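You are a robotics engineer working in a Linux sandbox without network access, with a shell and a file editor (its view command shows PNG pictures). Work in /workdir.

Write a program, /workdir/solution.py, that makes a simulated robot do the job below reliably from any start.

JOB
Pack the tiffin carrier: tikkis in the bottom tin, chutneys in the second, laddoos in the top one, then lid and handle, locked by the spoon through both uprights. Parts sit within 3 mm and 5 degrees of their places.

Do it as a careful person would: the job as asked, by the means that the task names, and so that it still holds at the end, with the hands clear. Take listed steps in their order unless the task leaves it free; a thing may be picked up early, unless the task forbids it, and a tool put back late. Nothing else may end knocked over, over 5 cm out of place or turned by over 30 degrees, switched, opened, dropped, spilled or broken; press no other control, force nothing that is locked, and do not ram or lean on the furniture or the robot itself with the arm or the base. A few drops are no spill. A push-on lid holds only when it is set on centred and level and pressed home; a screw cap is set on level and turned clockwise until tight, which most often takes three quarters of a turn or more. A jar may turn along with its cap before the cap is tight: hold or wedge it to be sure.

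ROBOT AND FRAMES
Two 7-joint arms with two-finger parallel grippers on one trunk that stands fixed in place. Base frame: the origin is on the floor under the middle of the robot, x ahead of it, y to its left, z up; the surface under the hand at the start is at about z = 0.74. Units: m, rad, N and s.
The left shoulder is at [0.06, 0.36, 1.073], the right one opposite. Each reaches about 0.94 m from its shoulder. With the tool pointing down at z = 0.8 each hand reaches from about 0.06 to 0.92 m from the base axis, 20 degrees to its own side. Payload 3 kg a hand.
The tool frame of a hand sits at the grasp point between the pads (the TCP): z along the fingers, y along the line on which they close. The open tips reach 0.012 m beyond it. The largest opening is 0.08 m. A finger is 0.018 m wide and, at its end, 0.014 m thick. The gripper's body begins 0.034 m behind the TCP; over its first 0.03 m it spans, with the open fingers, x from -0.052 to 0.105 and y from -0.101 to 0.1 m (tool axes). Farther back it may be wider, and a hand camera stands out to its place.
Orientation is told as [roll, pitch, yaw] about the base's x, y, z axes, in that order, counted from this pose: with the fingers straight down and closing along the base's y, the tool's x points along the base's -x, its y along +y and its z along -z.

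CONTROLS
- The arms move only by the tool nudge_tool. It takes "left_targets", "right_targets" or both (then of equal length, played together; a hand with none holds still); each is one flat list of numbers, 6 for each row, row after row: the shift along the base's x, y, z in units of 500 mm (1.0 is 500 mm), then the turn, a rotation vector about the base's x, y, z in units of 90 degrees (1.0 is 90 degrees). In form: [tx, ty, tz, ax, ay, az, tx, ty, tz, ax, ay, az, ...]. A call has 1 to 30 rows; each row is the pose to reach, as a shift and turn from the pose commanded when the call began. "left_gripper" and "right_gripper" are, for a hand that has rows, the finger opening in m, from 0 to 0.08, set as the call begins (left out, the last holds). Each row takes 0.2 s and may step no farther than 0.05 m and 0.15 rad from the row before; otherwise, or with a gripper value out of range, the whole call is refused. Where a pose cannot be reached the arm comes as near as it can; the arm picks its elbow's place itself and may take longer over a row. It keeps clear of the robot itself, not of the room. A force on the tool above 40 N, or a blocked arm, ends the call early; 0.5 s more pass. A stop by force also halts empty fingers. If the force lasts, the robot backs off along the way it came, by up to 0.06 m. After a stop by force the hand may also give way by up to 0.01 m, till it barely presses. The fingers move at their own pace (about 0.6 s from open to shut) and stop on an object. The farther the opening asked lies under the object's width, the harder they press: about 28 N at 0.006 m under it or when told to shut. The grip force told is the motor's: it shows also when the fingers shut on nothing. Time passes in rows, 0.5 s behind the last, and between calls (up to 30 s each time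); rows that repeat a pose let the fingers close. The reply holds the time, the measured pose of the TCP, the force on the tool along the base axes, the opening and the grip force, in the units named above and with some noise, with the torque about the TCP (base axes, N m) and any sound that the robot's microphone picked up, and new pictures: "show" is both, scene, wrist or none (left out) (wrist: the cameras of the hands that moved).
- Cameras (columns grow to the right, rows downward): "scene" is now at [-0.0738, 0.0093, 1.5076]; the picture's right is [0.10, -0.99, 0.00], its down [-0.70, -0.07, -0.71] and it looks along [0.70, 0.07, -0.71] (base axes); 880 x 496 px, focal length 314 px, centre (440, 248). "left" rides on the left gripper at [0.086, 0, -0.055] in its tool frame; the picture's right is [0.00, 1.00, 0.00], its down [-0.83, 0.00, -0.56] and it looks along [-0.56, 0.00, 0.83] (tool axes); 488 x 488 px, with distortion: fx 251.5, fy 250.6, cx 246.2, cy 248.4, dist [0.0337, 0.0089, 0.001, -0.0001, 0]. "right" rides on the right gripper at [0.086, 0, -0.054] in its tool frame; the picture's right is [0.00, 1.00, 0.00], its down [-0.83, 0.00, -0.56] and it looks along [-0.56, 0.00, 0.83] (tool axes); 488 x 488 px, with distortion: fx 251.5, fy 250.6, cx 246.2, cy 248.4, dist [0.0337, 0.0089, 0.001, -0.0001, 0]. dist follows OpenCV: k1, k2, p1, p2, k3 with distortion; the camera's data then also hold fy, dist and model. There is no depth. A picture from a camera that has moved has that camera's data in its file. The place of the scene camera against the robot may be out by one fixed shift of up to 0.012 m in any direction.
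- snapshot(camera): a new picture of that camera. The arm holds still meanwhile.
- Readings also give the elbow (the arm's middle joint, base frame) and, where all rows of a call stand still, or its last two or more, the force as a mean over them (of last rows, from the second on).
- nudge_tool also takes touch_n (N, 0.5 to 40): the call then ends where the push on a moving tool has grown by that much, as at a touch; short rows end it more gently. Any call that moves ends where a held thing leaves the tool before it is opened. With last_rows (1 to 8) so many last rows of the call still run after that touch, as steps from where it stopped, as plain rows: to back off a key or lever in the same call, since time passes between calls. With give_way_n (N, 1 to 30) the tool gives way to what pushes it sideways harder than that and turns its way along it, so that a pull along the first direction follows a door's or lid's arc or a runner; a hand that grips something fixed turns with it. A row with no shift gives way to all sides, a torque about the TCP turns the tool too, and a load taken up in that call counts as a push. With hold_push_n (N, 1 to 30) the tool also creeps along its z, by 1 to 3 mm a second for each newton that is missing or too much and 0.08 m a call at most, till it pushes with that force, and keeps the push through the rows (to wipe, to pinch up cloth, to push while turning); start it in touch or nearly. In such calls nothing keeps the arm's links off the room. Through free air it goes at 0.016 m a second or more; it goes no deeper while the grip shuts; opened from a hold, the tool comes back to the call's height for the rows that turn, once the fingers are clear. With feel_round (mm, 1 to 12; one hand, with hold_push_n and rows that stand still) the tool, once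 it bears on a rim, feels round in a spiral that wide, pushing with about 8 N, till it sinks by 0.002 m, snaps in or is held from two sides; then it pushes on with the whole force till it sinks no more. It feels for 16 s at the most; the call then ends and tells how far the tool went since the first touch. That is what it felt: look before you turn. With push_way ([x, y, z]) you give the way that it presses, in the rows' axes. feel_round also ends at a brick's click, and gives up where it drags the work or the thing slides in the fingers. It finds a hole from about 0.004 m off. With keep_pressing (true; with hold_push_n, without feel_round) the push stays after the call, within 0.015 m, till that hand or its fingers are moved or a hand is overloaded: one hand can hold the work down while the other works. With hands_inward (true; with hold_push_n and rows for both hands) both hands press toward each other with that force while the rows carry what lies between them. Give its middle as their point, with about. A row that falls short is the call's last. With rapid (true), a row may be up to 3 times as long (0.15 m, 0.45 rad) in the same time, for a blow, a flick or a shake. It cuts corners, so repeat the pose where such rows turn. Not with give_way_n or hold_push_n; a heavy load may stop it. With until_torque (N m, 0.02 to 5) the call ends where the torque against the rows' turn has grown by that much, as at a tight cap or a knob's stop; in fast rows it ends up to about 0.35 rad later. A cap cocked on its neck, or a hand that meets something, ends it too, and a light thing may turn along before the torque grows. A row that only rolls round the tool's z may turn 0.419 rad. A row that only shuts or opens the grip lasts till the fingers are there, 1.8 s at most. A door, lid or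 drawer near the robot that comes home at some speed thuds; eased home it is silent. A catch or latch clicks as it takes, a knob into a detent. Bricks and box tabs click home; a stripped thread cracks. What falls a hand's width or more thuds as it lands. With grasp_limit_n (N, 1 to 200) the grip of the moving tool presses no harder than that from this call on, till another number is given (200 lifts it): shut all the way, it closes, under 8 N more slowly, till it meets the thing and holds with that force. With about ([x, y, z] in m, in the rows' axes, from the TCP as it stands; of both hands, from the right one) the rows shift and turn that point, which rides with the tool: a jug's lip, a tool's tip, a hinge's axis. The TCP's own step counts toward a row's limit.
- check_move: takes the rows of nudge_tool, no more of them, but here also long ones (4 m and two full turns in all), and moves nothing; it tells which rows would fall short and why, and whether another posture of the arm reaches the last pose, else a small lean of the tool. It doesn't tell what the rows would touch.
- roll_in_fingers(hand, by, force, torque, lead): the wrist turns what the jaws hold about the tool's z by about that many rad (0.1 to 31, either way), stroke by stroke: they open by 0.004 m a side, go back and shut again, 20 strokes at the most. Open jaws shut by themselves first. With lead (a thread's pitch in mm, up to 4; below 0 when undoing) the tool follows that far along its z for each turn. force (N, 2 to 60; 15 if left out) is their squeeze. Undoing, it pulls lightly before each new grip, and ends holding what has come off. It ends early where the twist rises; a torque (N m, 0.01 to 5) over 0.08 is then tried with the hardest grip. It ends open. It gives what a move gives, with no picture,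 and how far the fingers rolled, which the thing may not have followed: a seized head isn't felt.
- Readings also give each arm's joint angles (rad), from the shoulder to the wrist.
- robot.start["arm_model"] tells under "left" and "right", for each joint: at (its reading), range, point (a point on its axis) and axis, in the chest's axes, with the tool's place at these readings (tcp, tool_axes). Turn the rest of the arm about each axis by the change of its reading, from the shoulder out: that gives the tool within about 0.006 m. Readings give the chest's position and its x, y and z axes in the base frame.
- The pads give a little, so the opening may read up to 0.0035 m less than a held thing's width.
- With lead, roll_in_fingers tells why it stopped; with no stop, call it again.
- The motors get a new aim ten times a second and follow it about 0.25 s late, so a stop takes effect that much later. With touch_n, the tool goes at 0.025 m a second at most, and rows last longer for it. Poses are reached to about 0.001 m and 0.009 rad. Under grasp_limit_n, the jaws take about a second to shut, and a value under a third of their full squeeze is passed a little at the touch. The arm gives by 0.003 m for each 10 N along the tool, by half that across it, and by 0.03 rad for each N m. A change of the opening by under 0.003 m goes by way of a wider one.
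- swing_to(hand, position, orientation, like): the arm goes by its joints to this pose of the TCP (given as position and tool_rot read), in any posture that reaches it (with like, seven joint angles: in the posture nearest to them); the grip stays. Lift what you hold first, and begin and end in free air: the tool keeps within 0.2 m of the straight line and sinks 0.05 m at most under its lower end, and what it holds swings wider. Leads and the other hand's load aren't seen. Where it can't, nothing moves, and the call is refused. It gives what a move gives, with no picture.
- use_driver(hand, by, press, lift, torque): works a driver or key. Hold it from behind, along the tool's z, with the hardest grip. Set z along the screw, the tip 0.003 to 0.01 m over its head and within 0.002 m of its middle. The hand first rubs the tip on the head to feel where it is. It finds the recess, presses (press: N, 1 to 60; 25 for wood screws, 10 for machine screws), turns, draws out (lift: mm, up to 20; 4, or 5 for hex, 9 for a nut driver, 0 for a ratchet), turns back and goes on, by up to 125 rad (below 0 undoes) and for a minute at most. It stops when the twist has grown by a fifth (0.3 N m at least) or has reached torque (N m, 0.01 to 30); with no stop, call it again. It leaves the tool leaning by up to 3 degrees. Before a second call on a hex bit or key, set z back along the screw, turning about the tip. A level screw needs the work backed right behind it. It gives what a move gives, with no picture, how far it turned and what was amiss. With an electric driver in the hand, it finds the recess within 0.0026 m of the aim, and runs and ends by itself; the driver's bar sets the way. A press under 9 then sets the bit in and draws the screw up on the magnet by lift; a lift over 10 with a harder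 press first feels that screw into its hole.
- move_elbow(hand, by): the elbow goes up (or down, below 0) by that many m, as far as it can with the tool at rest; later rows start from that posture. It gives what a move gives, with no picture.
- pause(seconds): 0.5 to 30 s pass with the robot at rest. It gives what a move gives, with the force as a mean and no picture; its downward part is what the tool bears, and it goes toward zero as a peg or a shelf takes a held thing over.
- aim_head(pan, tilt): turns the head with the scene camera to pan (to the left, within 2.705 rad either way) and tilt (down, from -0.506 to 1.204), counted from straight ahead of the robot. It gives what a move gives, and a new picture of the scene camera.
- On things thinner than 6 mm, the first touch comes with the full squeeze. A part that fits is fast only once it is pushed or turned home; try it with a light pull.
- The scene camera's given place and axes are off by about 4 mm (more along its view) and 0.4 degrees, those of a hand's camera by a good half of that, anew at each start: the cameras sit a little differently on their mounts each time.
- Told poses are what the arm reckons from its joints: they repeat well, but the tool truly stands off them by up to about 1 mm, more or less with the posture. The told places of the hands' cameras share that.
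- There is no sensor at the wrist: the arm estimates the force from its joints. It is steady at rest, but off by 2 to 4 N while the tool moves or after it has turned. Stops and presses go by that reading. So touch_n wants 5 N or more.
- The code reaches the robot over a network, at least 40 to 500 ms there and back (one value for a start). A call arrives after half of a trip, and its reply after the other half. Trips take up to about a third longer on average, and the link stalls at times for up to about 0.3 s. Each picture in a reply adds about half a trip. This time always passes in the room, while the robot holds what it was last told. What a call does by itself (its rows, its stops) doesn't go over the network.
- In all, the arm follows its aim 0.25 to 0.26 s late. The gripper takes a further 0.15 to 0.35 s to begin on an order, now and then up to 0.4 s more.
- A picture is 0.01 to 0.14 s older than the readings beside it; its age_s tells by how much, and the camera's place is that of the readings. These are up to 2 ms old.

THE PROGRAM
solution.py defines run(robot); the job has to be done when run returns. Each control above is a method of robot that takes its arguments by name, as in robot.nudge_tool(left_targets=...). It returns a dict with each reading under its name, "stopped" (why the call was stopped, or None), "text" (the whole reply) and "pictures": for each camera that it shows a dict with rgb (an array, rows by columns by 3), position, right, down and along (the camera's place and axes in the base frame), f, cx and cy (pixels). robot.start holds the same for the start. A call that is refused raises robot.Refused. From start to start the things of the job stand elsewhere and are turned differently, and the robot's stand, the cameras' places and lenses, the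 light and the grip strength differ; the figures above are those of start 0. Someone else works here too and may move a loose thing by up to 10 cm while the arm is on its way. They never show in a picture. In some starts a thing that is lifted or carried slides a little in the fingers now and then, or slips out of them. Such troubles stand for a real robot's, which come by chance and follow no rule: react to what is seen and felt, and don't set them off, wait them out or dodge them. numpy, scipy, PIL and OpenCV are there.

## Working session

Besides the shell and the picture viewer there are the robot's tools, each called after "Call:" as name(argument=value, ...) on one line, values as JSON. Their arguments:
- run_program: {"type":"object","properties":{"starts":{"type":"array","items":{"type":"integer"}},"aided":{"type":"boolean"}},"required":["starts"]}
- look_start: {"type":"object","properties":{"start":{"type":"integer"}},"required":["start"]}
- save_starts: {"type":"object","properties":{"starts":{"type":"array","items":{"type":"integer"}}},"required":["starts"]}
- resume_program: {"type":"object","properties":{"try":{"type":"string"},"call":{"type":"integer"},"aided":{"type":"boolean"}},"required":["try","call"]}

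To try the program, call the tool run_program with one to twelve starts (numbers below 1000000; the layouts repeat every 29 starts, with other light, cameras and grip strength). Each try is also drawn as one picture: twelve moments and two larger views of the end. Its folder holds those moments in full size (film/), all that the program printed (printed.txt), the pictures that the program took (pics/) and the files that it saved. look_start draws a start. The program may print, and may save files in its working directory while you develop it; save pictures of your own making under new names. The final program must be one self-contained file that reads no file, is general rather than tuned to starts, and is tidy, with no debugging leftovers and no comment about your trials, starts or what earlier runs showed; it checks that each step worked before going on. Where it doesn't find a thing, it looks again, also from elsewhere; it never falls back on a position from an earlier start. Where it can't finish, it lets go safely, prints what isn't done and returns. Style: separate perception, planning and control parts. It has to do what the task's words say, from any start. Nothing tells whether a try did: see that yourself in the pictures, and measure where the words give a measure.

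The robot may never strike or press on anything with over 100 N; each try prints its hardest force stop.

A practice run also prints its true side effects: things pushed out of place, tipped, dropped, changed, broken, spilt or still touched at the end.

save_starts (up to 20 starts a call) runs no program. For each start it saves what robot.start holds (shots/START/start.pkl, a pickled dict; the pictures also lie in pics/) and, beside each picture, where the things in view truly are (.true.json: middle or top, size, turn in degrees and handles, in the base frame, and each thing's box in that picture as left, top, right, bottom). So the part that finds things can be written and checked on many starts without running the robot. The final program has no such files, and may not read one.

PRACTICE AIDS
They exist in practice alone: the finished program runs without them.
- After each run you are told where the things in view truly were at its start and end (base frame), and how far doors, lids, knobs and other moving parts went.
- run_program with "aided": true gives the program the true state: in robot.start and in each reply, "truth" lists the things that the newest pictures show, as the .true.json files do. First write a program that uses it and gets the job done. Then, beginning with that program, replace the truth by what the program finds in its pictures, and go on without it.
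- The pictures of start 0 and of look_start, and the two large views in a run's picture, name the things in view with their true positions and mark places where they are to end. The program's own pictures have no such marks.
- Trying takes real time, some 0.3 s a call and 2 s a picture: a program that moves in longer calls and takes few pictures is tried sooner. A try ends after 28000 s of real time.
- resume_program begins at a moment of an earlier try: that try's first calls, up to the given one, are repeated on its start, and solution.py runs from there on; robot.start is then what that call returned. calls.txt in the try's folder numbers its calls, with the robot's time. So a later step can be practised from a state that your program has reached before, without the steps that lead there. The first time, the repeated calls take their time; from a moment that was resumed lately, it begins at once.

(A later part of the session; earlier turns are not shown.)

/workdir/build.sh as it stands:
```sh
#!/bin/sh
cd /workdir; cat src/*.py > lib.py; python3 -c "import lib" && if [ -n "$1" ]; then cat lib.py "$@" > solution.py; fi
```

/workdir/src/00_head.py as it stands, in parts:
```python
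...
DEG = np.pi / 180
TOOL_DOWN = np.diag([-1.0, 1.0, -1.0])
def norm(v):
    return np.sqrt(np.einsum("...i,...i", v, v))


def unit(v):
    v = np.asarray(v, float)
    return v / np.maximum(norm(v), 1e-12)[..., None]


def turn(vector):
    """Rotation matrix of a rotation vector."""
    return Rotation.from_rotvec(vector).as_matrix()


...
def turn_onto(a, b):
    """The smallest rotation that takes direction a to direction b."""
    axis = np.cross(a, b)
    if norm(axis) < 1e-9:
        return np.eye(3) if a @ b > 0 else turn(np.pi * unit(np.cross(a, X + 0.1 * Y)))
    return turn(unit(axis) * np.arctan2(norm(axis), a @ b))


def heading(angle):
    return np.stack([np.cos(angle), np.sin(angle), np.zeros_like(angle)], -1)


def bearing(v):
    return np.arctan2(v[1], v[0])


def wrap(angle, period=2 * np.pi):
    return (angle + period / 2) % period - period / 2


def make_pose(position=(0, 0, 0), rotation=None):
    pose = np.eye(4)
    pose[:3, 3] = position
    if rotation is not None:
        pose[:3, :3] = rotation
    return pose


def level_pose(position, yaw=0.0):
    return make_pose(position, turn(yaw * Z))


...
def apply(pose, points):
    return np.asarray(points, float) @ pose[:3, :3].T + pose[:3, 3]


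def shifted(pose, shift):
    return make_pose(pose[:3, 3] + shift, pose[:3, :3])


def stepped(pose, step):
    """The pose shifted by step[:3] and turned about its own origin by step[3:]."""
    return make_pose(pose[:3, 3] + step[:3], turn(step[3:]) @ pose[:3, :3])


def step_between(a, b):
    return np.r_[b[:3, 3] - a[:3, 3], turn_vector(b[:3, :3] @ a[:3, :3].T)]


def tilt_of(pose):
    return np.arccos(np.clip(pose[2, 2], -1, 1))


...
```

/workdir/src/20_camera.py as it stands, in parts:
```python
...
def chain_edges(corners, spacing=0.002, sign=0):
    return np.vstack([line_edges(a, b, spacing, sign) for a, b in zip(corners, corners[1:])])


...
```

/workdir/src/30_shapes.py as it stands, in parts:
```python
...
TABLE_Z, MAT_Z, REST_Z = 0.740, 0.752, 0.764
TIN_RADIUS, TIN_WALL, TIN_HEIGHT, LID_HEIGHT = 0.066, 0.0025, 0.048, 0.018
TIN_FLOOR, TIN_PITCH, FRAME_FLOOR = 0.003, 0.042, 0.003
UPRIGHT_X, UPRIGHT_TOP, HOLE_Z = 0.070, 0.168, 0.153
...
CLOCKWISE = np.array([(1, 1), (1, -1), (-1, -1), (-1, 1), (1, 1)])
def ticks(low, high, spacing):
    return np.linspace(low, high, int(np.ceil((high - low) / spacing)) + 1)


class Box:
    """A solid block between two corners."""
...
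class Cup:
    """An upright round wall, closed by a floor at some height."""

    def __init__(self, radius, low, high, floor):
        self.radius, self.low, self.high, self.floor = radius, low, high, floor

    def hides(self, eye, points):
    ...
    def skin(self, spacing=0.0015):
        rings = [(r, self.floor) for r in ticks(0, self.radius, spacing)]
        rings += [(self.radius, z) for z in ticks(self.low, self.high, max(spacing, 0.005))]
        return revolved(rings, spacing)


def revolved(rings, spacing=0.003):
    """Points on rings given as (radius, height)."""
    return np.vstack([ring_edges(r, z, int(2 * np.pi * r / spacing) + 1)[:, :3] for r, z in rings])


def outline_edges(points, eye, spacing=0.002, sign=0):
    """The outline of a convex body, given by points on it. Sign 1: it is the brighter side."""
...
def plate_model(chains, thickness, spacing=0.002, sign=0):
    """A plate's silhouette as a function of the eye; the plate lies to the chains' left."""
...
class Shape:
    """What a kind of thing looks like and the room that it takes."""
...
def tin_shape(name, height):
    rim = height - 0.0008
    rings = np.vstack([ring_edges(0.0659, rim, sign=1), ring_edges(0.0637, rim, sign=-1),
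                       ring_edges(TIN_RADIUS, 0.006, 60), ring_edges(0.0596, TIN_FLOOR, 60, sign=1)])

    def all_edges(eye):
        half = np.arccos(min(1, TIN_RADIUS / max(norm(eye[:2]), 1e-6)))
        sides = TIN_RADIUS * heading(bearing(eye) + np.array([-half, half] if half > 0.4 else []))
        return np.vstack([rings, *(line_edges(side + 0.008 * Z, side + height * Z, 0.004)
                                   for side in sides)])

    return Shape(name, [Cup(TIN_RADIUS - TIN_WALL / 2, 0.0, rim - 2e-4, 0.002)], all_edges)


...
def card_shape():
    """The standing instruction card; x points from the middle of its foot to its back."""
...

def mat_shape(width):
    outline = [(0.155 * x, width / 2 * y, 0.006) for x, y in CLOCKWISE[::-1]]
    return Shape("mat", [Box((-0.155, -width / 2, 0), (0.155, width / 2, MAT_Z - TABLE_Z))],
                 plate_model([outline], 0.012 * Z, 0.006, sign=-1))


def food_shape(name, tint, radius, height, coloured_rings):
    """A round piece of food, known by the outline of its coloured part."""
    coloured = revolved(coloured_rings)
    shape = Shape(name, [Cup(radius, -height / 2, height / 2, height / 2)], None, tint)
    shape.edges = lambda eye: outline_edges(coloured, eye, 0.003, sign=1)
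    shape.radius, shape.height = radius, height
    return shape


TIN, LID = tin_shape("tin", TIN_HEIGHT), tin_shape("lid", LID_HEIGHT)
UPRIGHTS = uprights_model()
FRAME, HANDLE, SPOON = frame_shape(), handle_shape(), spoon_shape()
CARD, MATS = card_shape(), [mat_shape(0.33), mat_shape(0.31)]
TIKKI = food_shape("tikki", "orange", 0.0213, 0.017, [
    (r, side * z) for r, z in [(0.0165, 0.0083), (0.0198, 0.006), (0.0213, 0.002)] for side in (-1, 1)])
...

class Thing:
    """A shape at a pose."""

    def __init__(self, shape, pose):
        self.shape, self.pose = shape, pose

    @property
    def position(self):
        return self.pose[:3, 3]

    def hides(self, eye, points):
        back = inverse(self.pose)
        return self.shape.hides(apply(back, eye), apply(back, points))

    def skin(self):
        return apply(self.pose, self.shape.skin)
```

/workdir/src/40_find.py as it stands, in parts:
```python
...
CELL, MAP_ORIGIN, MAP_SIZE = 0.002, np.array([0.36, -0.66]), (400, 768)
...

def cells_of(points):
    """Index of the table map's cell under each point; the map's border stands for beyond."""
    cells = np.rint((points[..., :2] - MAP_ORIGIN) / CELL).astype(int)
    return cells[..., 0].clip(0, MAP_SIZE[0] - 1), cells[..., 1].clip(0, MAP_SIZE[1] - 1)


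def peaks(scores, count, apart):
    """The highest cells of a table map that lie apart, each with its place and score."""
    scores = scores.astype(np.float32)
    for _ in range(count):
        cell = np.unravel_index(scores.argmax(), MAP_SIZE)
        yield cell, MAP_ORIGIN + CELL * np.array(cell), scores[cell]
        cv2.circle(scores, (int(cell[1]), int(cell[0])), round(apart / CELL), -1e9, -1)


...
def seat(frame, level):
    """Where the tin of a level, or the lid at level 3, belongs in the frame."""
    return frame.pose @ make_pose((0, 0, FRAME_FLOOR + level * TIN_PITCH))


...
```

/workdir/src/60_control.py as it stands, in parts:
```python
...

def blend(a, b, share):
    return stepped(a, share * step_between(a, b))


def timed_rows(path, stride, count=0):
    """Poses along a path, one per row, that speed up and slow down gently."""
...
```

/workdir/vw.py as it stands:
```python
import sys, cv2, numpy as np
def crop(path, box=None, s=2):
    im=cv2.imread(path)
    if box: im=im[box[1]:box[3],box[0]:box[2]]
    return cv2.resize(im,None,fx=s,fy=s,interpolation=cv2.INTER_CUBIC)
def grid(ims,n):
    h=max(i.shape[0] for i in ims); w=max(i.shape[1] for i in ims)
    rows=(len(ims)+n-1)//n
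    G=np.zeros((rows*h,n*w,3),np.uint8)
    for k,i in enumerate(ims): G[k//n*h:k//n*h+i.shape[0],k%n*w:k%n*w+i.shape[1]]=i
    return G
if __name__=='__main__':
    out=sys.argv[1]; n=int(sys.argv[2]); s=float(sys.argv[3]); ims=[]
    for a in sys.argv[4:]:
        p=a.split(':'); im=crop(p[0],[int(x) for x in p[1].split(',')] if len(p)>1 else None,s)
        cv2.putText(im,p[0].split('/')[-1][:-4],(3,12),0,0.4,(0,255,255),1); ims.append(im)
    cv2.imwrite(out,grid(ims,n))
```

View /workdir/v/a.png

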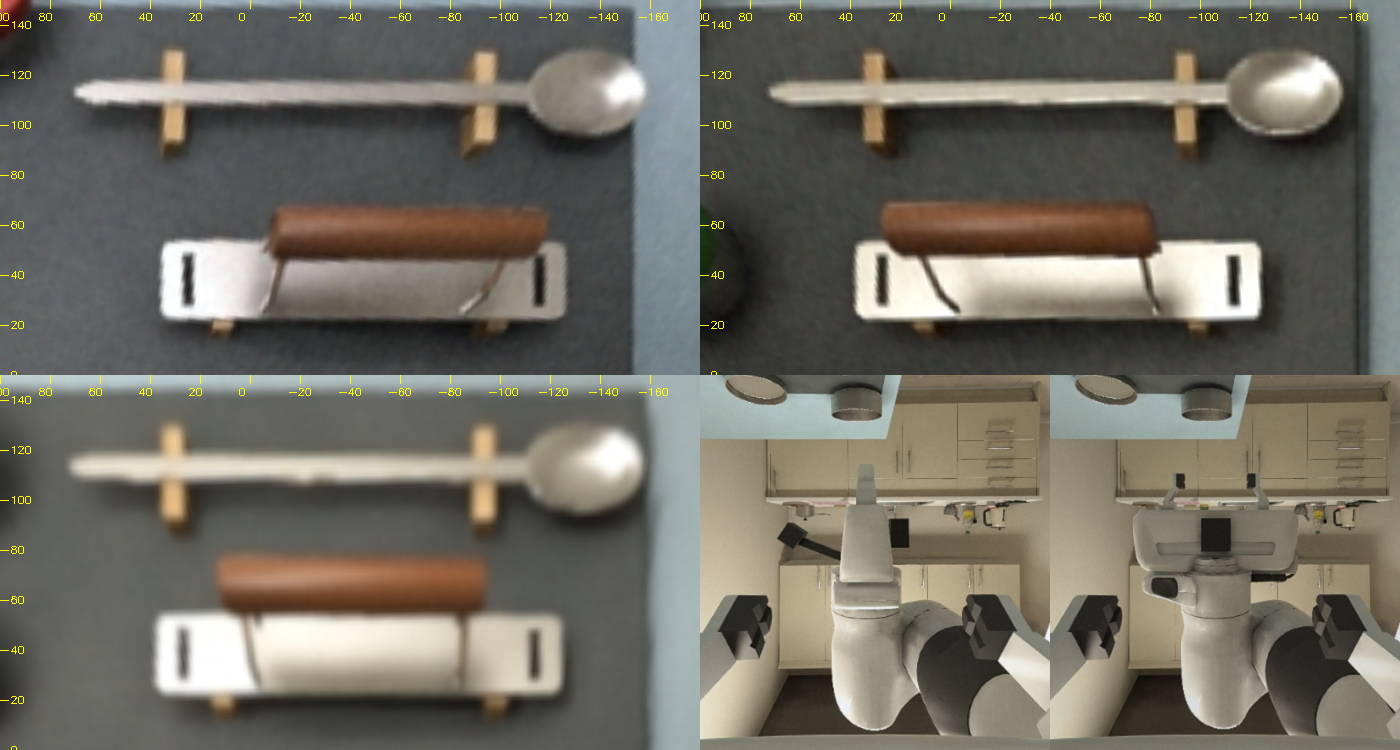

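```bash
cd /workdir && python3 - <<'EOF'
p='/workdir/src/30_shapes.py'; s=open(p).read()
a=s.index("TIKKI = food_shape"); b=s.index("class Thing")
s=s[:a]+'''TIKKI = food_shape("tikki", "orange", 0.0215, 0.017, [
    (r, side * z) for r, z in [(0.0125, 0.0076), (0.018, 0.0057), (0.0215, 0.002)]
    for side in (-1, 1)])
LADDOO = food_shape("laddoo", "orange", 0.0175, 0.033,
                    0.0167 * heading(np.arange(0, 90, 12) * DEG)[:, :2])
MINT, TAMARIND = (food_shape(name, tint, 0.025, 0.032, [(0.0243, 0.010), (0.0243, 0.016)])
                  for name, tint in [("mint chutney", "green"), ("tamarind chutney", "red")])


'''+s[b:]
s=s.replace('''    def __init__(self, radius, low, high, floor):
        self.radius, self.low, self.high, self.floor = radius, low, high, floor
''','''    def __init__(self, radius, low, high, floor, wall=0.0):
        self.radius, self.low, self.high, self.floor, self.wall = radius, low, high, floor, wall
''').replace('''        rings += [(self.radius, z) for z in ticks(self.low, self.high, max(spacing, 0.005))]
''','''        rings += itertools.product({self.radius - self.wall / 2, self.radius + self.wall / 2},
                                   ticks(self.low, self.high, max(spacing, 0.005)))
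''').replace("rim - 2e-4, 0.002)]","rim - 2e-4, 0.002, TIN_WALL)]")
a=s.index("def mat_shape"); b=s.index("def food_shape")
s=s[:a]+'''def mat_shape(width, rests=()):
    """A mat, with the wooden rests that are fixed on it."""
    outline = [(0.155 * x, width / 2 * y, 0.006) for x, y in CLOCKWISE[::-1]]
    solids = [Box((x - 0.018, y - 0.004, 0), (x + 0.018, y + 0.004, REST_Z - TABLE_Z))
              for x, y in rests]
    solids.append(Box((-0.155, -width / 2, 0), (0.155, width / 2, MAT_Z - TABLE_Z)))
    return Shape("mat", solids, plate_model([outline], 0.012 * Z, 0.006, sign=-1))


'''+s[b:]
s=s.replace("CARD, MATS = card_shape(), [mat_shape(0.33), mat_shape(0.31)]","""CARD = card_shape()
MATS = [mat_shape(0.33, [(0.113, 0.030), (0.113, -0.094), (0.038, 0.010), (0.038, -0.099)]),
        mat_shape(0.31)]""")
open(p,'w').write(s)
EOF
cat > src/50_plan.py <<'EOF'

# ============================================================================
# Planning: room and reach
# ============================================================================

SHOULDERS = {"left": np.array([0.06, 0.36, 1.073]), "right": np.array([0.06, -0.36, 1.073])}
MIDDLE_TWIST = {"left": -45 * DEG, "right": 45 * DEG}
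CARRY_Z = 0.822
MARGINS = np.array([1, 2, 3, 5, 8, 12, 22])  # sideways clearances, in mm
MARGIN_COSTS = np.array([6, 3.5, 2, 1, 0.4, 0.1, 0])

HAND_BODY = np.vstack([solid.skin(0.005) for solid in [
    *(Box((-half, -0.103, z - 0.02), (half, 0.103, z))
      for half, z in [(0.0215, -0.032), (0.023, -0.05), (0.025, -0.068), (0.027, -0.086)]),
    Box((-0.054, -0.018, -0.082), (-0.028, 0.018, -0.043)),
    Box((0.071, -0.023, -0.082), (0.109, 0.023, -0.046)),
    Box((0.028, -0.012, -0.095), (0.075, 0.012, -0.066)),
    Box((-0.040, 0.0, -0.145), (0.040, 0.089, -0.110)),
    Cup(0.047, -0.20, -0.107, -0.107)]])
FINGER = np.vstack([Box((-half, 0, low), (half, thick, high)).skin(0.003)
                    for half, thick, low, high in [
                        (0.009, 0.0145, -0.005, 0.012), (0.0093, 0.017, -0.010, -0.006),
                        (0.0096, 0.020, -0.015, -0.011), (0.010, 0.023, -0.020, -0.016),
                        (0.0105, 0.0264, -0.034, -0.022)]])


def hand_points(opening):
    """Points on the hand, in the tool frame."""
    finger = FINGER + opening / 2 * Y
    return np.vstack([finger, finger * (1, -1, 1), HAND_BODY])


def twist_of(side, tool):
    """How far the last joint is from the middle of its range, roughly."""
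    upright = turn_onto(tool[:3, 2], -Z) @ tool[:3, :3]
    return wrap(bearing(-upright[:, 0]) - bearing(tool[:3, 3] - SHOULDERS[side])
                - MIDDLE_TWIST[side])


def wrist_of(side, tool):
    """The middle of the wrist and the axis that it bends about."""
    axis = tool[:3, 2]
    behind = tool[:3, 3] - 0.207 * axis
    hinge = unit(np.cross(axis, SHOULDERS[side] - behind))
    return behind + 0.088 * np.cross(hinge, axis), hinge


def posture_cost(side, tool):
    """0 for a comfortable pose, more near the arm's limits, infinite beyond them."""
    to_wrist = wrist_of(side, tool)[0] - SHOULDERS[side]
    strains = np.array([(norm(to_wrist) - 0.66) / 0.048, (0.42 - norm(to_wrist)) / 0.15,
                        (abs(twist_of(side, tool)) - 120 * DEG) / (32 * DEG),
                        (-0.2 - unit(to_wrist) @ tool[:3, 2]) / 0.3]).clip(0)
    return np.inf if strains.max() > 1 else 3 * strains @ strains


class Relief:
    """The height of what stands on the table, per square mm, widened by each of the margins."""

    def __init__(self, things):
        heights = np.full(2 * np.array(MAP_SIZE), TABLE_Z, np.float32)
        for thing in things:
            skin = thing.skin()
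            np.maximum.at(heights, cells_of(skin, 2), skin[:, 2].astype(np.float32))
        layers = []
        for step in np.diff(MARGINS, prepend=0):
            disc = norm(np.dstack(np.mgrid[-step:step + 1, -step:step + 1])) <= step + 0.45
            layers.append(heights := cv2.dilate(heights, disc.astype(np.uint8)))
        self.layers = np.dstack(layers)

    def heights(self, points):
        return self.layers[cells_of(points, 2)]

    def lifts(self, side, tool, points):
        """Per margin: how far a hand with these points (tool frame) must rise to be clear."""
        points = apply(tool, points)
        wrist, hinge = wrist_of(side, tool)
        across = np.cross(hinge, Z)
        barrel = (wrist + np.outer(np.linspace(-0.11, 0.11, 9), hinge)[:, None]
                  + [-0.058 * Z, 0.035 * across - 0.055 * Z, -0.035 * across - 0.055 * Z])
        return np.maximum((self.heights(points) - points[:, 2:]).max(0) + 0.0012,
                          (self.heights(barrel)[..., -1] - barrel[..., 2]).max())

    def price(self, side, tool, points, most_lift):
        """The cost of a tool pose, and the lift that makes it cheapest."""
        cost = posture_cost(side, tool)
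        if cost == np.inf or self.lifts(side, tool, points[::13])[0] > most_lift:
            return np.inf, 0.0
        lifts = self.lifts(side, tool, points).clip(0)
        costs = np.where(lifts > most_lift, np.inf, MARGIN_COSTS + 500 * lifts)
        return cost + costs.min(), lifts[costs.argmin()]

    def route(self, side, start, goal, points):
        """A path that rises from the start, passes over everything and comes down on the goal."""
        stops = [start, goal]
        twist = twist_of(side, goal) - twist_of(side, start)
        twist += wrap(bearing(goal[:3, 3] - SHOULDERS[side]) - bearing(start[:3, 3] - SHOULDERS[side]))
        if abs(twist) > 2.4:
            upright = turn(twist / 2 * Z) @ turn_onto(start[:3, 2], -Z) @ start[:3, :3]
            stops.insert(1, make_pose((start[:3, 3] + goal[:3, 3]) / 2, upright))
        path = [start] + [blend(a, b, share) for a, b in zip(stops, stops[1:])
                          for share in np.linspace(0, 1, 21)[1:]]
        needed = np.array([tool[2, 3] + max(0, self.lifts(side, tool, points[::3])[-1] + 0.015,
                                            CARRY_Z - apply(tool, points)[:, 2].min())
                           for tool in path])
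        needed = ndimage.maximum_filter1d(needed, 3)
        needed = np.minimum(np.maximum.accumulate(needed), np.maximum.accumulate(needed[::-1])[::-1])
        return [shifted(tool, (z - tool[2, 3]) * Z) for tool, z in zip(path, needed)] + [goal]


# ============================================================================
# Planning: grips
# ============================================================================

ALL_SPINS = np.arange(0, 360, 7.5) * DEG


class Grip:
    """A way to hold a shape: the spot on it, where on the pads that lies, and the hand's lean."""

    def __init__(self, spot, width, pad=(0, 0, 0), yaw=0, pitch=0, roll=0, spins=ALL_SPINS,
                 force=200, room=0.016, slack=0.0, cost=0.0):
        lean = turn(yaw * DEG * Z) @ turn(roll * DEG * X) @ turn(pitch * DEG * Y)
        self.tool = make_pose(spot, lean @ TOOL_DOWN) @ make_pose(-np.array(pad))
        self.width, self.spins, self.force, self.slack = width, spins, force, slack
        self.opening, self.release = width + room, width + 0.005
        self.cost = cost + (np.hypot(pitch, roll) / 25) ** 2


def food_grips(shape, height, depth, pitches):
    return [Grip((0, 0, height), 2 * shape.radius, (-0.003 * np.sign(pitch), 0, depth), pitch=pitch,
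                 force=10, room=room, slack=0.002, cost=cost)
            for pitch in pitches for room, cost in [(0.016, 0), (0.007, 2)]]


def rim_grips(height, depth):
    return [Grip((0, TIN_WALL / 2 - TIN_RADIUS, height - depth), TIN_WALL, pitch=pitch, room=0.014)
            for pitch in (0, -10, 10, -20, 20, -30, 30)]


GRIPS = {
    TIKKI: food_grips(TIKKI, 0.0, 0.0045, np.arange(-35, 36, 5)),
    LADDOO: food_grips(LADDOO, 0.0, 0.005, np.arange(-45, 46, 9)),
    MINT: food_grips(MINT, 0.011, 0.002, np.arange(-40, 41, 8)),
    TAMARIND: food_grips(TAMARIND, 0.011, 0.002, np.arange(-40, 41, 8)),
    TIN: rim_grips(TIN_HEIGHT, 0.008),
    LID: rim_grips(LID_HEIGHT, -0.004),
    FRAME: [Grip((UPRIGHT_X, 0, 0.146), 0.0025, yaw=yaw, pitch=pitch, spins=(0, np.pi), room=0.02)
            for yaw in (-90, 90) for pitch in (0, -15, 15, -30, 30)],
}


def spun(pose, spin):
    return pose @ level_pose((0, 0, 0), spin)


class Transfer:
    """How one hand moves one thing: the grip, the thing's spin at both ends, and lifts."""

    def __init__(self, cost, side, grip, spin, raised, goal, goal_spin, drop):
        self.cost, self.side, self.grip, self.spin, self.raised = cost, side, grip, spin, raised
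        self.goal, self.goal_spin, self.drop = goal, goal_spin, drop


def plan_transfer(relief, thing, goals, most_drop=0.0, sides=("right", "left")):
    """The cheapest way to bring a thing to one of the goal poses, or None."""
    best = None
    for grip in sorted(GRIPS[thing.shape], key=lambda grip: grip.cost):
        taking, leaving = hand_points(grip.opening), hand_points(grip.release)
        holds = [(spin, spun(np.eye(4), spin) @ grip.tool) for spin in grip.spins]
        for side in sides:
            cost = grip.cost + 0.7 * sides.index(side)
            if best and cost >= best.cost:
                continue
            take, raised, spin = min((*relief.price(side, thing.pose @ hold, taking, grip.slack), spin)
                                     for spin, hold in holds)
            if take == np.inf or best and cost + take >= best.cost:
                continue
            leave, drop, goal, goal_spin = min(
                (*relief.price(side, shifted(pose @ hold, raised * Z), leaving, most_drop), k, spin)
                for k, pose in enumerate(goals) for spin, hold in holds)
            if cost + take + leave < (best.cost if best else np.inf):
                best = Transfer(cost + take + leave, side, grip, spin, raised, goal, goal_spin, drop)
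    return best


# ============================================================================
# Planning: places
# ============================================================================

SQUARE = CLOCKWISE[:4]
MENU = [{TIKKI: 0.0245 * SQUARE},  # per tin: its food, and the food's places as the card shows them
        {MINT: [(0.029, 0.0)], TAMARIND: [(-0.029, 0.0)]},
        {LADDOO: 0.0235 * SQUARE}]

EOF
python3 - <<'EOF'
p='/workdir/src/40_find.py'; s=open(p).read()
a=s.index("def cells_of"); b=s.index("def peaks")
s=s[:a]+'''def cells_of(points, finer=1):
    """Index of the table map's cell under each point; the map's border stands for beyond."""
    return tuple(((points[..., k] - MAP_ORIGIN[k]) * (finer / CELL) + 0.5).astype(int)
                 .clip(0, finer * MAP_SIZE[k] - 1) for k in (0, 1))


'''+s[b:]
open(p,'w').write(s)
p='/workdir/src/60_control.py'; s=open(p).read()
s=s.replace('''def blend(a, b, share):
    return stepped(a, share * step_between(a, b))


''',''); open(p,'w').write(s)
p='/workdir/src/00_head.py'; s=open(p).read()
s=s.replace('''def tilt_of''','''def blend(a, b, share):
    return stepped(a, share * step_between(a, b))


def tilt_of'''); open(p,'w').write(s)
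EOF
./build.sh; cat > t10.py <<'EOF'
from dev import *
for xy in [(0.62,0.02),(0.62,0.2),(0.72,0.1)]:
    fr=Thing(FRAME,level_pose((*xy,TABLE_Z),90*DEG)); K=[fr]; print('--',xy)
    for lv,menu in enumerate(MENU):
        K.append(Thing(TIN,seat(fr,lv)))
        for sh,slots in menu.items():
            G=[seat(fr,lv)@make_pose((*p,TIN_FLOOR+sh.height/2)) for p in slots]
            while G:
                t=time.time(); rel=Relief(K); th=Thing(sh,level_pose((0.6,xy[1]-0.25,TABLE_Z+sh.height/2)))
                p=plan_transfer(rel,th,G,0.02); g=G.pop(p.goal); tool=shifted(spun(g,p.goal_spin)@p.grip.tool,p.raised*Z)
                print(sh.name,p.side,f"cost {p.cost:.1f} lean {tilt_of(tool@make_pose((0,0,0),TOOL_DOWN))/DEG:.0f} twist {twist_of(p.side,tool)/DEG:.0f} post {posture_cost(p.side,tool):.1f} raised {p.raised*1e3:.1f} drop {p.drop*1e3:.1f}",(rel.lifts(p.side,tool,hand_points(p.grip.release))*1e3).round()[:4],f"{time.time()-t:.1f}s"); K.append(Thing(sh,g))
EOF
python3 t10.py
```

```text
-- (0.62, 0.02)Traceback (most recent call last):
  File "/workdir/t10.py", line 10, in <module>
    p=plan_transfer(rel,th,G,0.02); g=G.pop(p.goal); tool=shifted(spun(g,p.goal_spin)@p.grip.tool,p.raised*Z)
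                                            ^^^^^^
AttributeError: 'NoneType' object has no attribute 'goal'
```

```bash
cd /workdir && cat > t11.py <<'EOF'
from dev import *
fr=Thing(FRAME,level_pose((0.62,0.02,TABLE_Z),90*DEG)); K=[fr,Thing(TIN,seat(fr,0))]; rel=Relief(K)
g=seat(fr,0)@make_pose((.0245,-.0245,TIN_FLOOR+.0085))
for grip in GRIPS[TIKKI][::2]:
    P=hand_points(grip.release)
    L=np.array([rel.lifts('right',spun(g,s)@grip.tool,P) for s in ALL_SPINS]); k=L[:,0].argmin(); tool=spun(g,ALL_SPINS[k])@grip.tool; Q=apply(tool,P)
    print(round(np.arcsin(grip.tool[0,2])/DEG),ALL_SPINS[k]/DEG,(L[k]*1e3).round(),P[(rel.heights(Q)[:,0]-Q[:,2]).argmax()],posture_cost('right',tool),rel.lifts('right',level_pose((.6,-.23,.7485))@grip.tool,P)[0])
EOF
python3 t11.py
```

```text
35 82.5 [ 46.  46.  46. 104. 147. 154. 161.] [ 0.009  -0.0327  0.012 ] inf 0.012131933553359862
30 315.0 [ 37.  64.  67. 104. 155. 158. 164.] [-0.009   0.0385  0.012 ] 0.0 0.0021952000651264333
25 315.0 [ 38. 104. 104. 111. 156. 159. 164.] [-0.009   0.0385  0.012 ] 0.0 0.0020330275099622805
20 322.5 [ 41.  41. 105. 105. 128. 159. 163.] [-0.006  -0.0385  0.012 ] 0.0 0.001799825052591485
15 7.499999999999999 [ 45.  45.  87. 121. 121. 130. 132.] [ 0.009  -0.0327  0.012 ] 0.0 0.0014973675045262468
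10 180.0 [ 50.  54.  84.  85.  92.  93. 122.] [ 0.0298 -0.0229 -0.107 ] inf 0.0011279567503362997
5 172.5 [ 47.  47.  47.  47.  67.  84. 120.] [ 0.038  -0.0276 -0.107 ] inf 0.0006944042289172214
0 165.0 [ 44.  44.  44.  44.  64. 111. 118.] [0.009  0.0327 0.012 ] inf 0.00020000953674317195
-5 157.5 [ 44.  44.  44.  55. 116. 117. 161.] [0.     0.0385 0.012 ] inf 0.0006944042289172214
-10 150.0 [ 43.  43.  44. 108. 115. 119. 162.] [0.006  0.0385 0.012 ] inf 0.0011279567503362997
-15 150.0 [ 42.  42.  43.  44. 106. 113. 161.] [0.003  0.0385 0.012 ] inf 0.0014973675045262468
-20 142.5 [ 41.  41. 105. 105. 112. 159. 163.] [0.006  0.0385 0.012 ] inf 0.001799825052591485
-25 277.5 [ 46. 104. 104. 133. 158. 160. 164.] [-0.009   0.0356  0.012 ] inf 0.0020330275099622805
-30 270.0 [ 46.  46.  46.  46. 155. 158. 164.] [-0.009   0.0327  0.012 ] inf 0.0021952000651264333
-35 262.5 [ 46.  46.  46. 104. 147. 154. 161.] [-0.009   0.0327  0.012 ] inf 0.0022851084870168167
```

```bash
cd /workdir && cat > t11.py <<'EOF'
from dev import *
fr=Thing(FRAME,level_pose((0.62,0.02,TABLE_Z),90*DEG)); K=[fr,Thing(TIN,seat(fr,0))]
for d,rot in ((.0245,0),(.0233,0),(.0245,20),(.0245,45)):
  G=[spun(seat(fr,0),rot*DEG)@make_pose((*(d*q),TIN_FLOOR+.0085)) for q in SQUARE]
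  for gi in ((1,) if rot==0 else (1,2)):
    g=G[gi]; print('d',d,'rot',rot,gi)
    for last in (0,1):
      rel=Relief(K+[Thing(TIKKI,o) for o in G if o is not g]*last); out=[]
      for pitch in range(-35,1,5):
        grip=Grip((0,0,0),.043,(0,0,.0055+abs(pitch)*6e-5),pitch=pitch); P=hand_points(.046); S=np.arange(0,360,2.5)*DEG
        L=np.array([(rel.heights(Q)-Q[:,2:]).max(0) for s in S for Q in [apply(spun(g,s)@grip.tool,P)]]); k=L[:,0].argmin()
        out.append(f"{pitch}: {S[k]/DEG:.0f} {(L.min(0)[:3]*1e3).round().astype(int)}")
      print('   ',' | '.join(out))
EOF
python3 t11.py
```

```text
d 0.0245 rot 0 1
    -35: 80 [44 44 44] | -30: 82 [44 44 44] | -25: 312 [23 26 26] | -20: 322 [15 17 37] | -15: 320 [11 16 43] | -10: 325 [32 43 69] | -5: 170 [44 44 44] | 0: 160 [42 42 42]
    -35: 80 [44 44 44] | -30: 82 [44 44 44] | -25: 312 [23 26 26] | -20: 322 [15 17 37] | -15: 320 [11 16 43] | -10: 325 [32 43 69] | -5: 170 [44 44 44] | 0: 160 [42 42 42]
d 0.0233 rot 0 1
    -35: 80 [44 44 44] | -30: 82 [44 44 44] | -25: 315 [23 23 35] | -20: 315 [15 15 17] | -15: 320 [ 8 11 16] | -10: 325 [25 32 67] | -5: 168 [44 44 44] | 0: 158 [42 42 42]
    -35: 80 [44 44 44] | -30: 82 [44 44 44] | -25: 315 [23 23 35] | -20: 315 [15 17 17] | -15: 320 [16 16 16] | -10: 325 [25 32 67] | -5: 168 [44 44 44] | 0: 158 [42 42 42]
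d 0.0245 rot 20 1
    -35: 308 [69 72 76] | -30: 302 [35 37 40] | -25: 305 [23 29 36] | -20: 310 [15 17 37] | -15: 312 [ 8 11 39] | -10: 312 [12 25 40] | -5: 310 [38 78 82] | 0: 142 [41 42 73]
    -35: 308 [69 72 76] | -30: 302 [35 37 40] | -25: 305 [23 29 36] | -20: 310 [15 17 37] | -15: 312 [ 8 16 39] | -10: 312 [12 25 40] | -5: 310 [38 78 82] | 0: 142 [41 42 73]
d 0.0245 rot 20 2
    -35: 45 [30 35 35] | -30: 50 [29 34 39] | -25: 52 [31 39 41] | -20: 58 [38 44 44] | -15: 202 [40 40 43] | -10: 65 [43 43 43] | -5: 0 [42 42 42] | 0: 0 [42 42 42]
    -35: 45 [30 35 35] | -30: 50 [29 34 39] | -25: 52 [31 39 41] | -20: 58 [38 44 44] | -15: 202 [40 40 43] | -10: 65 [43 43 43] | -5: 0 [42 42 42] | 0: 0 [42 42 42]
d 0.0245 rot 45 1
    -35: 290 [63 67 69] | -30: 288 [40 41 44] | -25: 290 [39 78 81] | -20: 5 [61 72 83] | -15: 265 [43 49 88] | -10: 5 [43 92 99] | -5: 123 [84 84 85] | 0: 102 [75 82 82]
    -35: 290 [63 67 69] | -30: 288 [40 41 44] | -25: 290 [39 78 81] | -20: 5 [61 72 83] | -15: 265 [43 49 88] | -10: 5 [43 92 99] | -5: 123 [84 84 85] | 0: 102 [75 82 82]
d 0.0245 rot 45 2
    -35: 45 [30 33 35] | -30: 45 [29 29 34] | -25: 42 [28 28 31] | -20: 42 [27 27 30] | -15: 45 [22 26 30] | -10: 42 [20 25 25] | -5: 48 [28 28 28] | 0: 98 [42 42 42]
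    -35: 45 [30 33 35] | -30: 45 [29 29 34] | -25: 42 [28 28 31] | -20: 42 [27 27 30] | -15: 45 [22 26 30] | -10: 42 [20 25 25] | -5: 48 [28 28 28] | 0: 98 [42 42 42]
```

```bash
cd /workdir && python3 - <<'EOF'
p='/workdir/src/50_plan.py'; s=open(p).read()
a=s.index("MARGINS = "); b=s.index("class Relief")
s=s[:a]+'''MARGINS = np.array([1, 2, 3, 5, 8, 12, 22])  # sideways clearances, in mm
MARGIN_COSTS = np.array([6, 3.7, 2.2, 1, 0.4, 0.1, 0])
LIFT_COST = 400


def tapered(spacing, *sections):
    """Points on the end and sides of a block whose sections are (z, x from, x to, y from, y to)."""
    def slab(z, x0, x1, y0, y1, filled=False):
        points = Box((x0, y0, z), (x1, y1, z)).skin(spacing)
        rim = np.isin(points[:, 0], (x0, x1)) | np.isin(points[:, 1], (y0, y1))
        return np.unique(points[rim | filled], axis=0)

    return np.vstack([slab(*sections[0], filled=True)] + [
        slab(*section) for a, b in zip(sections, sections[1:])
        for section in np.linspace(a, b, len(ticks(b[0], a[0], spacing)))[1:]])


FINGER = tapered(0.003, (0.012, -0.009, 0.009, 0, 0.014), (-0.004, -0.009, 0.009, 0, 0.015),
                 (-0.025, -0.0105, 0.0105, 0, 0.0264), (-0.034, -0.0105, 0.0105, 0, 0.0264))
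HAND_BODY = np.vstack([
    tapered(0.005, (-0.0335, -0.016, 0.016, -0.099, 0.099), (-0.038, -0.020, 0.020, -0.103, 0.103),
            (-0.107, -0.027, 0.027, -0.103, 0.103)),
    tapered(0.005, *[(z, -0.054, -0.028, -0.018, 0.018) for z in (-0.043, -0.082)]),  # drive
    tapered(0.005, *[(z, 0.071, 0.109, -0.023, 0.023) for z in (-0.046, -0.082)]),  # camera
    tapered(0.005, *[(z, 0.028, 0.075, -0.012, 0.012) for z in (-0.066, -0.09)]),  # its stalk
    tapered(0.005, *[(z, -0.040, 0.040, 0.02, 0.089) for z in (-0.110, -0.145)]),  # wrist's bulge
    Cup(0.047, -0.17, -0.107, -0.107).skin(0.005)])


def hand_points(opening):
    """Points on the hand, in the tool frame."""
    finger = FINGER + opening / 2 * Y
    return np.vstack([finger, finger * (1, -1, 1), HAND_BODY])


def twist_of(side, tools):
    """How far the last joint is from the middle of its range, roughly."""
    yaw = np.arctan2(-tools[..., 1, 0] - tools[..., 0, 1], tools[..., 1, 1] - tools[..., 0, 0])
    return wrap(yaw - bearing(tools[..., :3, 3] - SHOULDERS[side]) - MIDDLE_TWIST[side])


def wrist_of(side, tools):
    """The middle of the wrist and the axis that it bends about."""
    axis = tools[..., :3, 2]
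    behind = tools[..., :3, 3] - 0.207 * axis
    hinge = unit(np.cross(axis, SHOULDERS[side] - behind))
    return behind + 0.088 * np.cross(hinge, axis), hinge


def posture_cost(side, tools):
    """0 for a comfortable pose, more near the arm's limits, infinite beyond them."""
    to_wrist = wrist_of(side, tools)[0] - SHOULDERS[side]
    strains = np.array([(norm(to_wrist) - 0.66) / 0.048, (0.42 - norm(to_wrist)) / 0.15,
                        (abs(twist_of(side, tools)) - 120 * DEG) / (32 * DEG),
                        (-0.2 - (unit(to_wrist) * tools[..., :3, 2]).sum(-1)) / 0.3]).clip(0)
    return np.where(strains.max(0) > 1, np.inf, 3 * (strains ** 2).sum(0))


'''+s[b:]
a=s.index("    def lifts("); b=s.index("    def route(")
s=s[:a]+'''    def lifts(self, side, tools, points):
        """Per tool pose and margin: how far a hand with these points must rise to be clear."""
        points = points @ tools[:, :3, :3].transpose(0, 2, 1) + tools[:, None, :3, 3]
        wrist, hinge = wrist_of(side, tools)
        barrel = np.stack([wrist + along * hinge + across * np.cross(hinge, Z) - 0.056 * Z
                           for along in np.linspace(-0.1, 0.1, 7) for across in (-0.02, 0.02)], 1)
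        return np.maximum((self.heights(points) - points[..., 2:].astype(np.float32)).max(1) + 0.0012,
                          (self.heights(barrel)[..., -1:] - barrel[..., 2:]).max(1))

    def cheapest(self, side, tools, points, most_lift):
        """Of several tool poses the best: its cost, the lift that it needs, and its index."""
        costs, lifts = posture_cost(side, tools), np.zeros(len(tools))
        totals = costs.copy()
        for thinning, count in [(29, len(tools)), (5, 48), (1, 16)]:
            order = np.argsort(totals)
            kept = order[:count][np.isfinite(totals[order[:count]])]
            totals[:] = np.inf
            if len(kept):
                needed = self.lifts(side, tools[kept], points[::thinning]).clip(0)
                prices = np.where(needed > most_lift, np.inf, MARGIN_COSTS + LIFT_COST * needed)
                totals[kept] = costs[kept] + prices.min(1)
                lifts[kept] = needed[np.arange(len(kept)), prices.argmin(1)]
        return totals.min(), lifts[totals.argmin()], totals.argmin()

'''+s[b:]
s=s.replace('''        needed = np.array([tool[2, 3] + max(0, self.lifts(side, tool, points[::3])[-1] + 0.015,
                                            CARRY_Z - apply(tool, points)[:, 2].min())
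                           for tool in path])
''','''        needed = [tool[2, 3] + max(0, lift + 0.015, CARRY_Z - apply(tool, points)[:, 2].min())
                  for tool, lift in zip(path, self.lifts(side, np.array(path), points[::3])[:, -1])]
''')
s=s.replace("3 * (strains ** 2).sum(0))","3 * (strains ** 2).sum(0)\n                    + 0.05 * abs(twist_of(side, tools) + MIDDLE_TWIST[side]))")
s=s.replace("np.arange(0, 360, 7.5)","np.arange(0, 360, 3)")
a=s.index("def food_grips"); b=s.index("def rim_grips")
s=s[:a]+'''def food_grips(shape, height, depth, pitches, offsets=(0,)):
    return [Grip((0, 0, height), 2 * shape.radius, (offset * np.sign(pitch), 0, depth), pitch=pitch,
                 force=10, room=room, slack=0.002, cost=cost + 300 * offset)
            for pitch in pitches for offset in offsets for room, cost in [(0.016, 0), (0.007, 2)]]


'''+s[b:]
s=s.replace("food_grips(TIKKI, 0.0, 0.0045, np.arange(-35, 36, 5))","food_grips(TIKKI, 0.0, 0.005, (0, -11, -14, -17, -20, -30, 11, 14, 17, 20, 30),\n                      (0, 0.003))")
s=s.replace("width + room, width + 0.005","width + room, width + 0.004")
a=s.index("def spun"); b=s.index("class Transfer")
s=s[:a]+'''def spun(pose, spins):
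    """A pose turned about its own z, by one angle or by each of several."""
    turns = np.tile(np.eye(4), np.shape(spins) + (1, 1))
    turns[..., :3, :3] = turn(np.multiply.outer(spins, Z))
    return pose @ turns


'''+s[b:]
a=s.index("        holds = [(spin"); b=s.index("    return best\n")
s=s[:a]+'''        holds = spun(np.eye(4), grip.spins) @ grip.tool
        for side in sides:
            cost = grip.cost + 0.7 * sides.index(side)
            if best and cost >= best.cost:
                continue
            take, raised, first = relief.cheapest(side, thing.pose @ holds, taking, grip.slack)
            if take == np.inf or best and cost + take >= best.cost:
                continue
            ends = np.vstack([shifted(goal, raised * Z) @ holds for goal in goals])
            leave, drop, last = relief.cheapest(side, ends, leaving, most_drop)
            if cost + take + leave < (best.cost if best else np.inf):
                best = Transfer(cost + take + leave, side, grip, grip.spins[first], raised,
                                last // len(holds), grip.spins[last % len(holds)], drop)
'''+s[b:]
s=s.replace("TIKKI: 0.0245 * SQUARE","TIKKI: 0.024 * SQUARE")
open(p,'w').write(s)
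p='/workdir/src/00_head.py'; s=open(p).read()
s=s.replace("np.arctan2(v[1], v[0])","np.arctan2(v[..., 1], v[..., 0])"); open(p,'w').write(s)
p='/workdir/src/30_shapes.py'; s=open(p).read()
a=s.index("def food_shape"); b=s.index("TIN, LID =")
s=s[:a]+'''class FoodShape(Shape):
    """A round piece of food, known by the outline of its coloured part."""

    def __init__(self, name, tint, height, profile, coloured_from):
        """The profile lists (radius, height) from the foot to the top."""
        self.radius, self.height = max(r for r, _ in profile), height
        super().__init__(name, [Cup(self.radius, -height / 2, height / 2, height / 2)], None, tint)
        rings = chain_edges([(r, z, 0) for r, z in [*profile, (0, height / 2)]], 0.001)[:, :2]
        self.skin = revolved(rings, 0.0015)
        self.coloured = revolved([(r, z) for r, z in profile if z >= coloured_from])

    def edges(self, eye):
        return outline_edges(self.coloured, eye, 0.003, sign=1)


'''+s[b:]
a=s.index("TIKKI = food_shape"); b=s.index("class Thing")
s=s[:a]+'''TIKKI = FoodShape("tikki", "orange", 0.017, [
    (0.0125, -0.0076), (0.018, -0.0057), (0.0215, -0.002), (0.0215, 0.002), (0.018, 0.0057),
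    (0.0125, 0.0076)], -1)
LADDOO = FoodShape("laddoo", "orange", 0.033, [
    (0.013, -0.0163), (0.0178, -0.003), *(0.0167 * heading(np.arange(0, 90, 12) * DEG)[:, :2])], 0)
MINT, TAMARIND = (FoodShape(name, tint, 0.032, [(0.020, -0.016), (0.025, 0.008), (0.0243, 0.010),
                                                (0.0243, 0.016)], 0.009)
                  for name, tint in [("mint chutney", "green"), ("tamarind chutney", "red")])


'''+s[b:]
open(p,'w').write(s)
EOF
./build.sh; sed -i 's/rel.lifts(p.side,tool,hand_points(p.grip.release))/rel.lifts(p.side,tool[None],hand_points(p.grip.release))[0]/; s/ twist {/ off {inverse(p.grip.tool)[0,3]*1e3:.0f} twist {/' t10.py; python3 t10.py
```

```text
-- (0.62, 0.02)
tikki right cost 8.3 lean 11 off 3 twist -31 post 0.0 raised 1.9 drop 6.9 [  4.   7. 100. 106.] 1.2s
tikki right cost 8.9 lean 11 off -3 twist 50 post 0.1 raised 1.9 drop 8.3 [  4.   8. 100. 106.] 0.9s
tikki right cost 10.0 lean 14 off -0 twist -124 post 0.1 raised 1.7 drop 7.3 [  7.  99.  99. 106.] 0.8s
tikki left cost 10.9 lean 14 off 0 twist -58 post 0.1 raised 1.7 drop 6.3 [  6.  99.  99. 106.] 0.7s
mint chutney left cost 8.5 lean 16 off -3 twist -13 post 0.1 raised 0.0 drop 12.0 [12. 12. 12. 25.] 0.7s
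tamarind chutney right cost 7.5 lean 16 off -3 twist 10 post 0.0 raised 0.0 drop 12.0 [12. 12. 12. 25.] 0.8s
laddoo right cost 2.8 lean 18 off 0 twist 52 post 0.1 raised 0.0 drop 0.0 [-3. -3. -3. 33.] 0.7s
laddoo right cost 3.0 lean 27 off -0 twist -124 post 0.1 raised 0.0 drop 1.7 [2. 2. 2. 2.] 0.7s
laddoo right cost 3.8 lean 18 off 0 twist -31 post 0.4 raised 0.0 drop 1.7 [-3. -2.  2.  9.] 0.9s
laddoo left cost 4.4 lean 18 off 0 twist -58 post 0.1 raised 0.0 drop 1.7 [-3. -3.  2.  9.] 0.7s
-- (0.62, 0.2)
tikki left cost 9.0 lean 11 off -3 twist 14 post 0.0 raised 1.9 drop 6.9 [  4.   7. 100. 106.] 1.0s
tikki left cost 9.6 lean 11 off 3 twist -74 post 0.1 raised 1.9 drop 8.3 [  4.   8. 100. 106.] 1.0s
tikki left cost 10.3 lean 14 off 0 twist 112 post 0.1 raised 1.7 drop 6.3 [  6.  99.  99. 106.] 0.9s
tikki left cost 12.6 lean 14 off 0 twist 8 post 0.0 raised 1.7 drop 12.3 [12. 25. 40. 99.] 0.8s
mint chutney left cost 8.2 lean 16 off -3 twist -29 post 0.1 raised 0.0 drop 12.0 [12. 12. 12. 25.] 0.8s
tamarind chutney left cost 11.0 lean 16 off -3 twist 151 post 2.8 raised 0.0 drop 12.0 [12. 12. 12. 25.] 1.0s
laddoo right cost 3.4 lean 27 off -0 twist 132 post 0.6 raised 0.0 drop 1.7 [2. 2. 2. 2.] 0.9s
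laddoo left cost 3.5 lean 18 off 0 twist 112 post 0.1 raised 0.0 drop 0.0 [-3. -3. -3.  9.] 1.0s
laddoo left cost 4.3 lean 18 off 0 twist 11 post 0.2 raised 0.0 drop 1.7 [-3. -3.  2.  9.] 1.0s
laddoo left cost 6.0 lean 18 off -0 twist 14 post 0.0 raised 0.0 drop 9.5 [7. 8. 8. 9.] 1.4s
-- (0.72, 0.1)
tikki left cost 9.0 lean 11 off -3 twist 19 post 0.0 raised 1.9 drop 6.9 [  4.   7. 100. 106.] 1.7s
tikki left cost 9.7 lean 11 off 3 twist -68 post 0.1 raised 1.9 drop 8.3 [  4.   8. 100. 106.] 1.5s
tikki left cost 10.4 lean 14 off 0 twist 117 post 0.1 raised 1.7 drop 6.3 [  6.  99.  99. 106.] 1.7s
tikki left cost 12.7 lean 14 off 0 twist 14 post 0.0 raised 1.7 drop 12.3 [12. 25. 40. 99.] 1.2s
mint chutney left cost 8.3 lean 16 off -3 twist -23 post 0.1 raised 0.0 drop 12.0 [12. 12. 12. 25.] 1.3s
tamarind chutney left cost 14.7 lean 16 off -3 twist 150 post 2.7 raised 0.0 drop 12.0 [12. 25. 26. 27.] 1.1s
laddoo left cost 3.6 lean 18 off 0 twist 117 post 0.1 raised 0.0 drop 0.0 [-3. -3. -3.  9.] 1.4s
laddoo left cost 3.6 lean 18 off 0 twist -65 post 0.1 raised 0.0 drop 0.0 [-3. -3. -3. 33.] 1.0s
laddoo left cost 4.4 lean 18 off 0 twist 17 post 0.2 raised 0.0 drop 1.7 [-3. -3.  2.  9.] 0.9s
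laddoo left cost 6.0 lean 18 off -0 twist 19 post 0.0 raised 0.0 drop 9.5 [7. 8. 8. 9.] 1.1s
```

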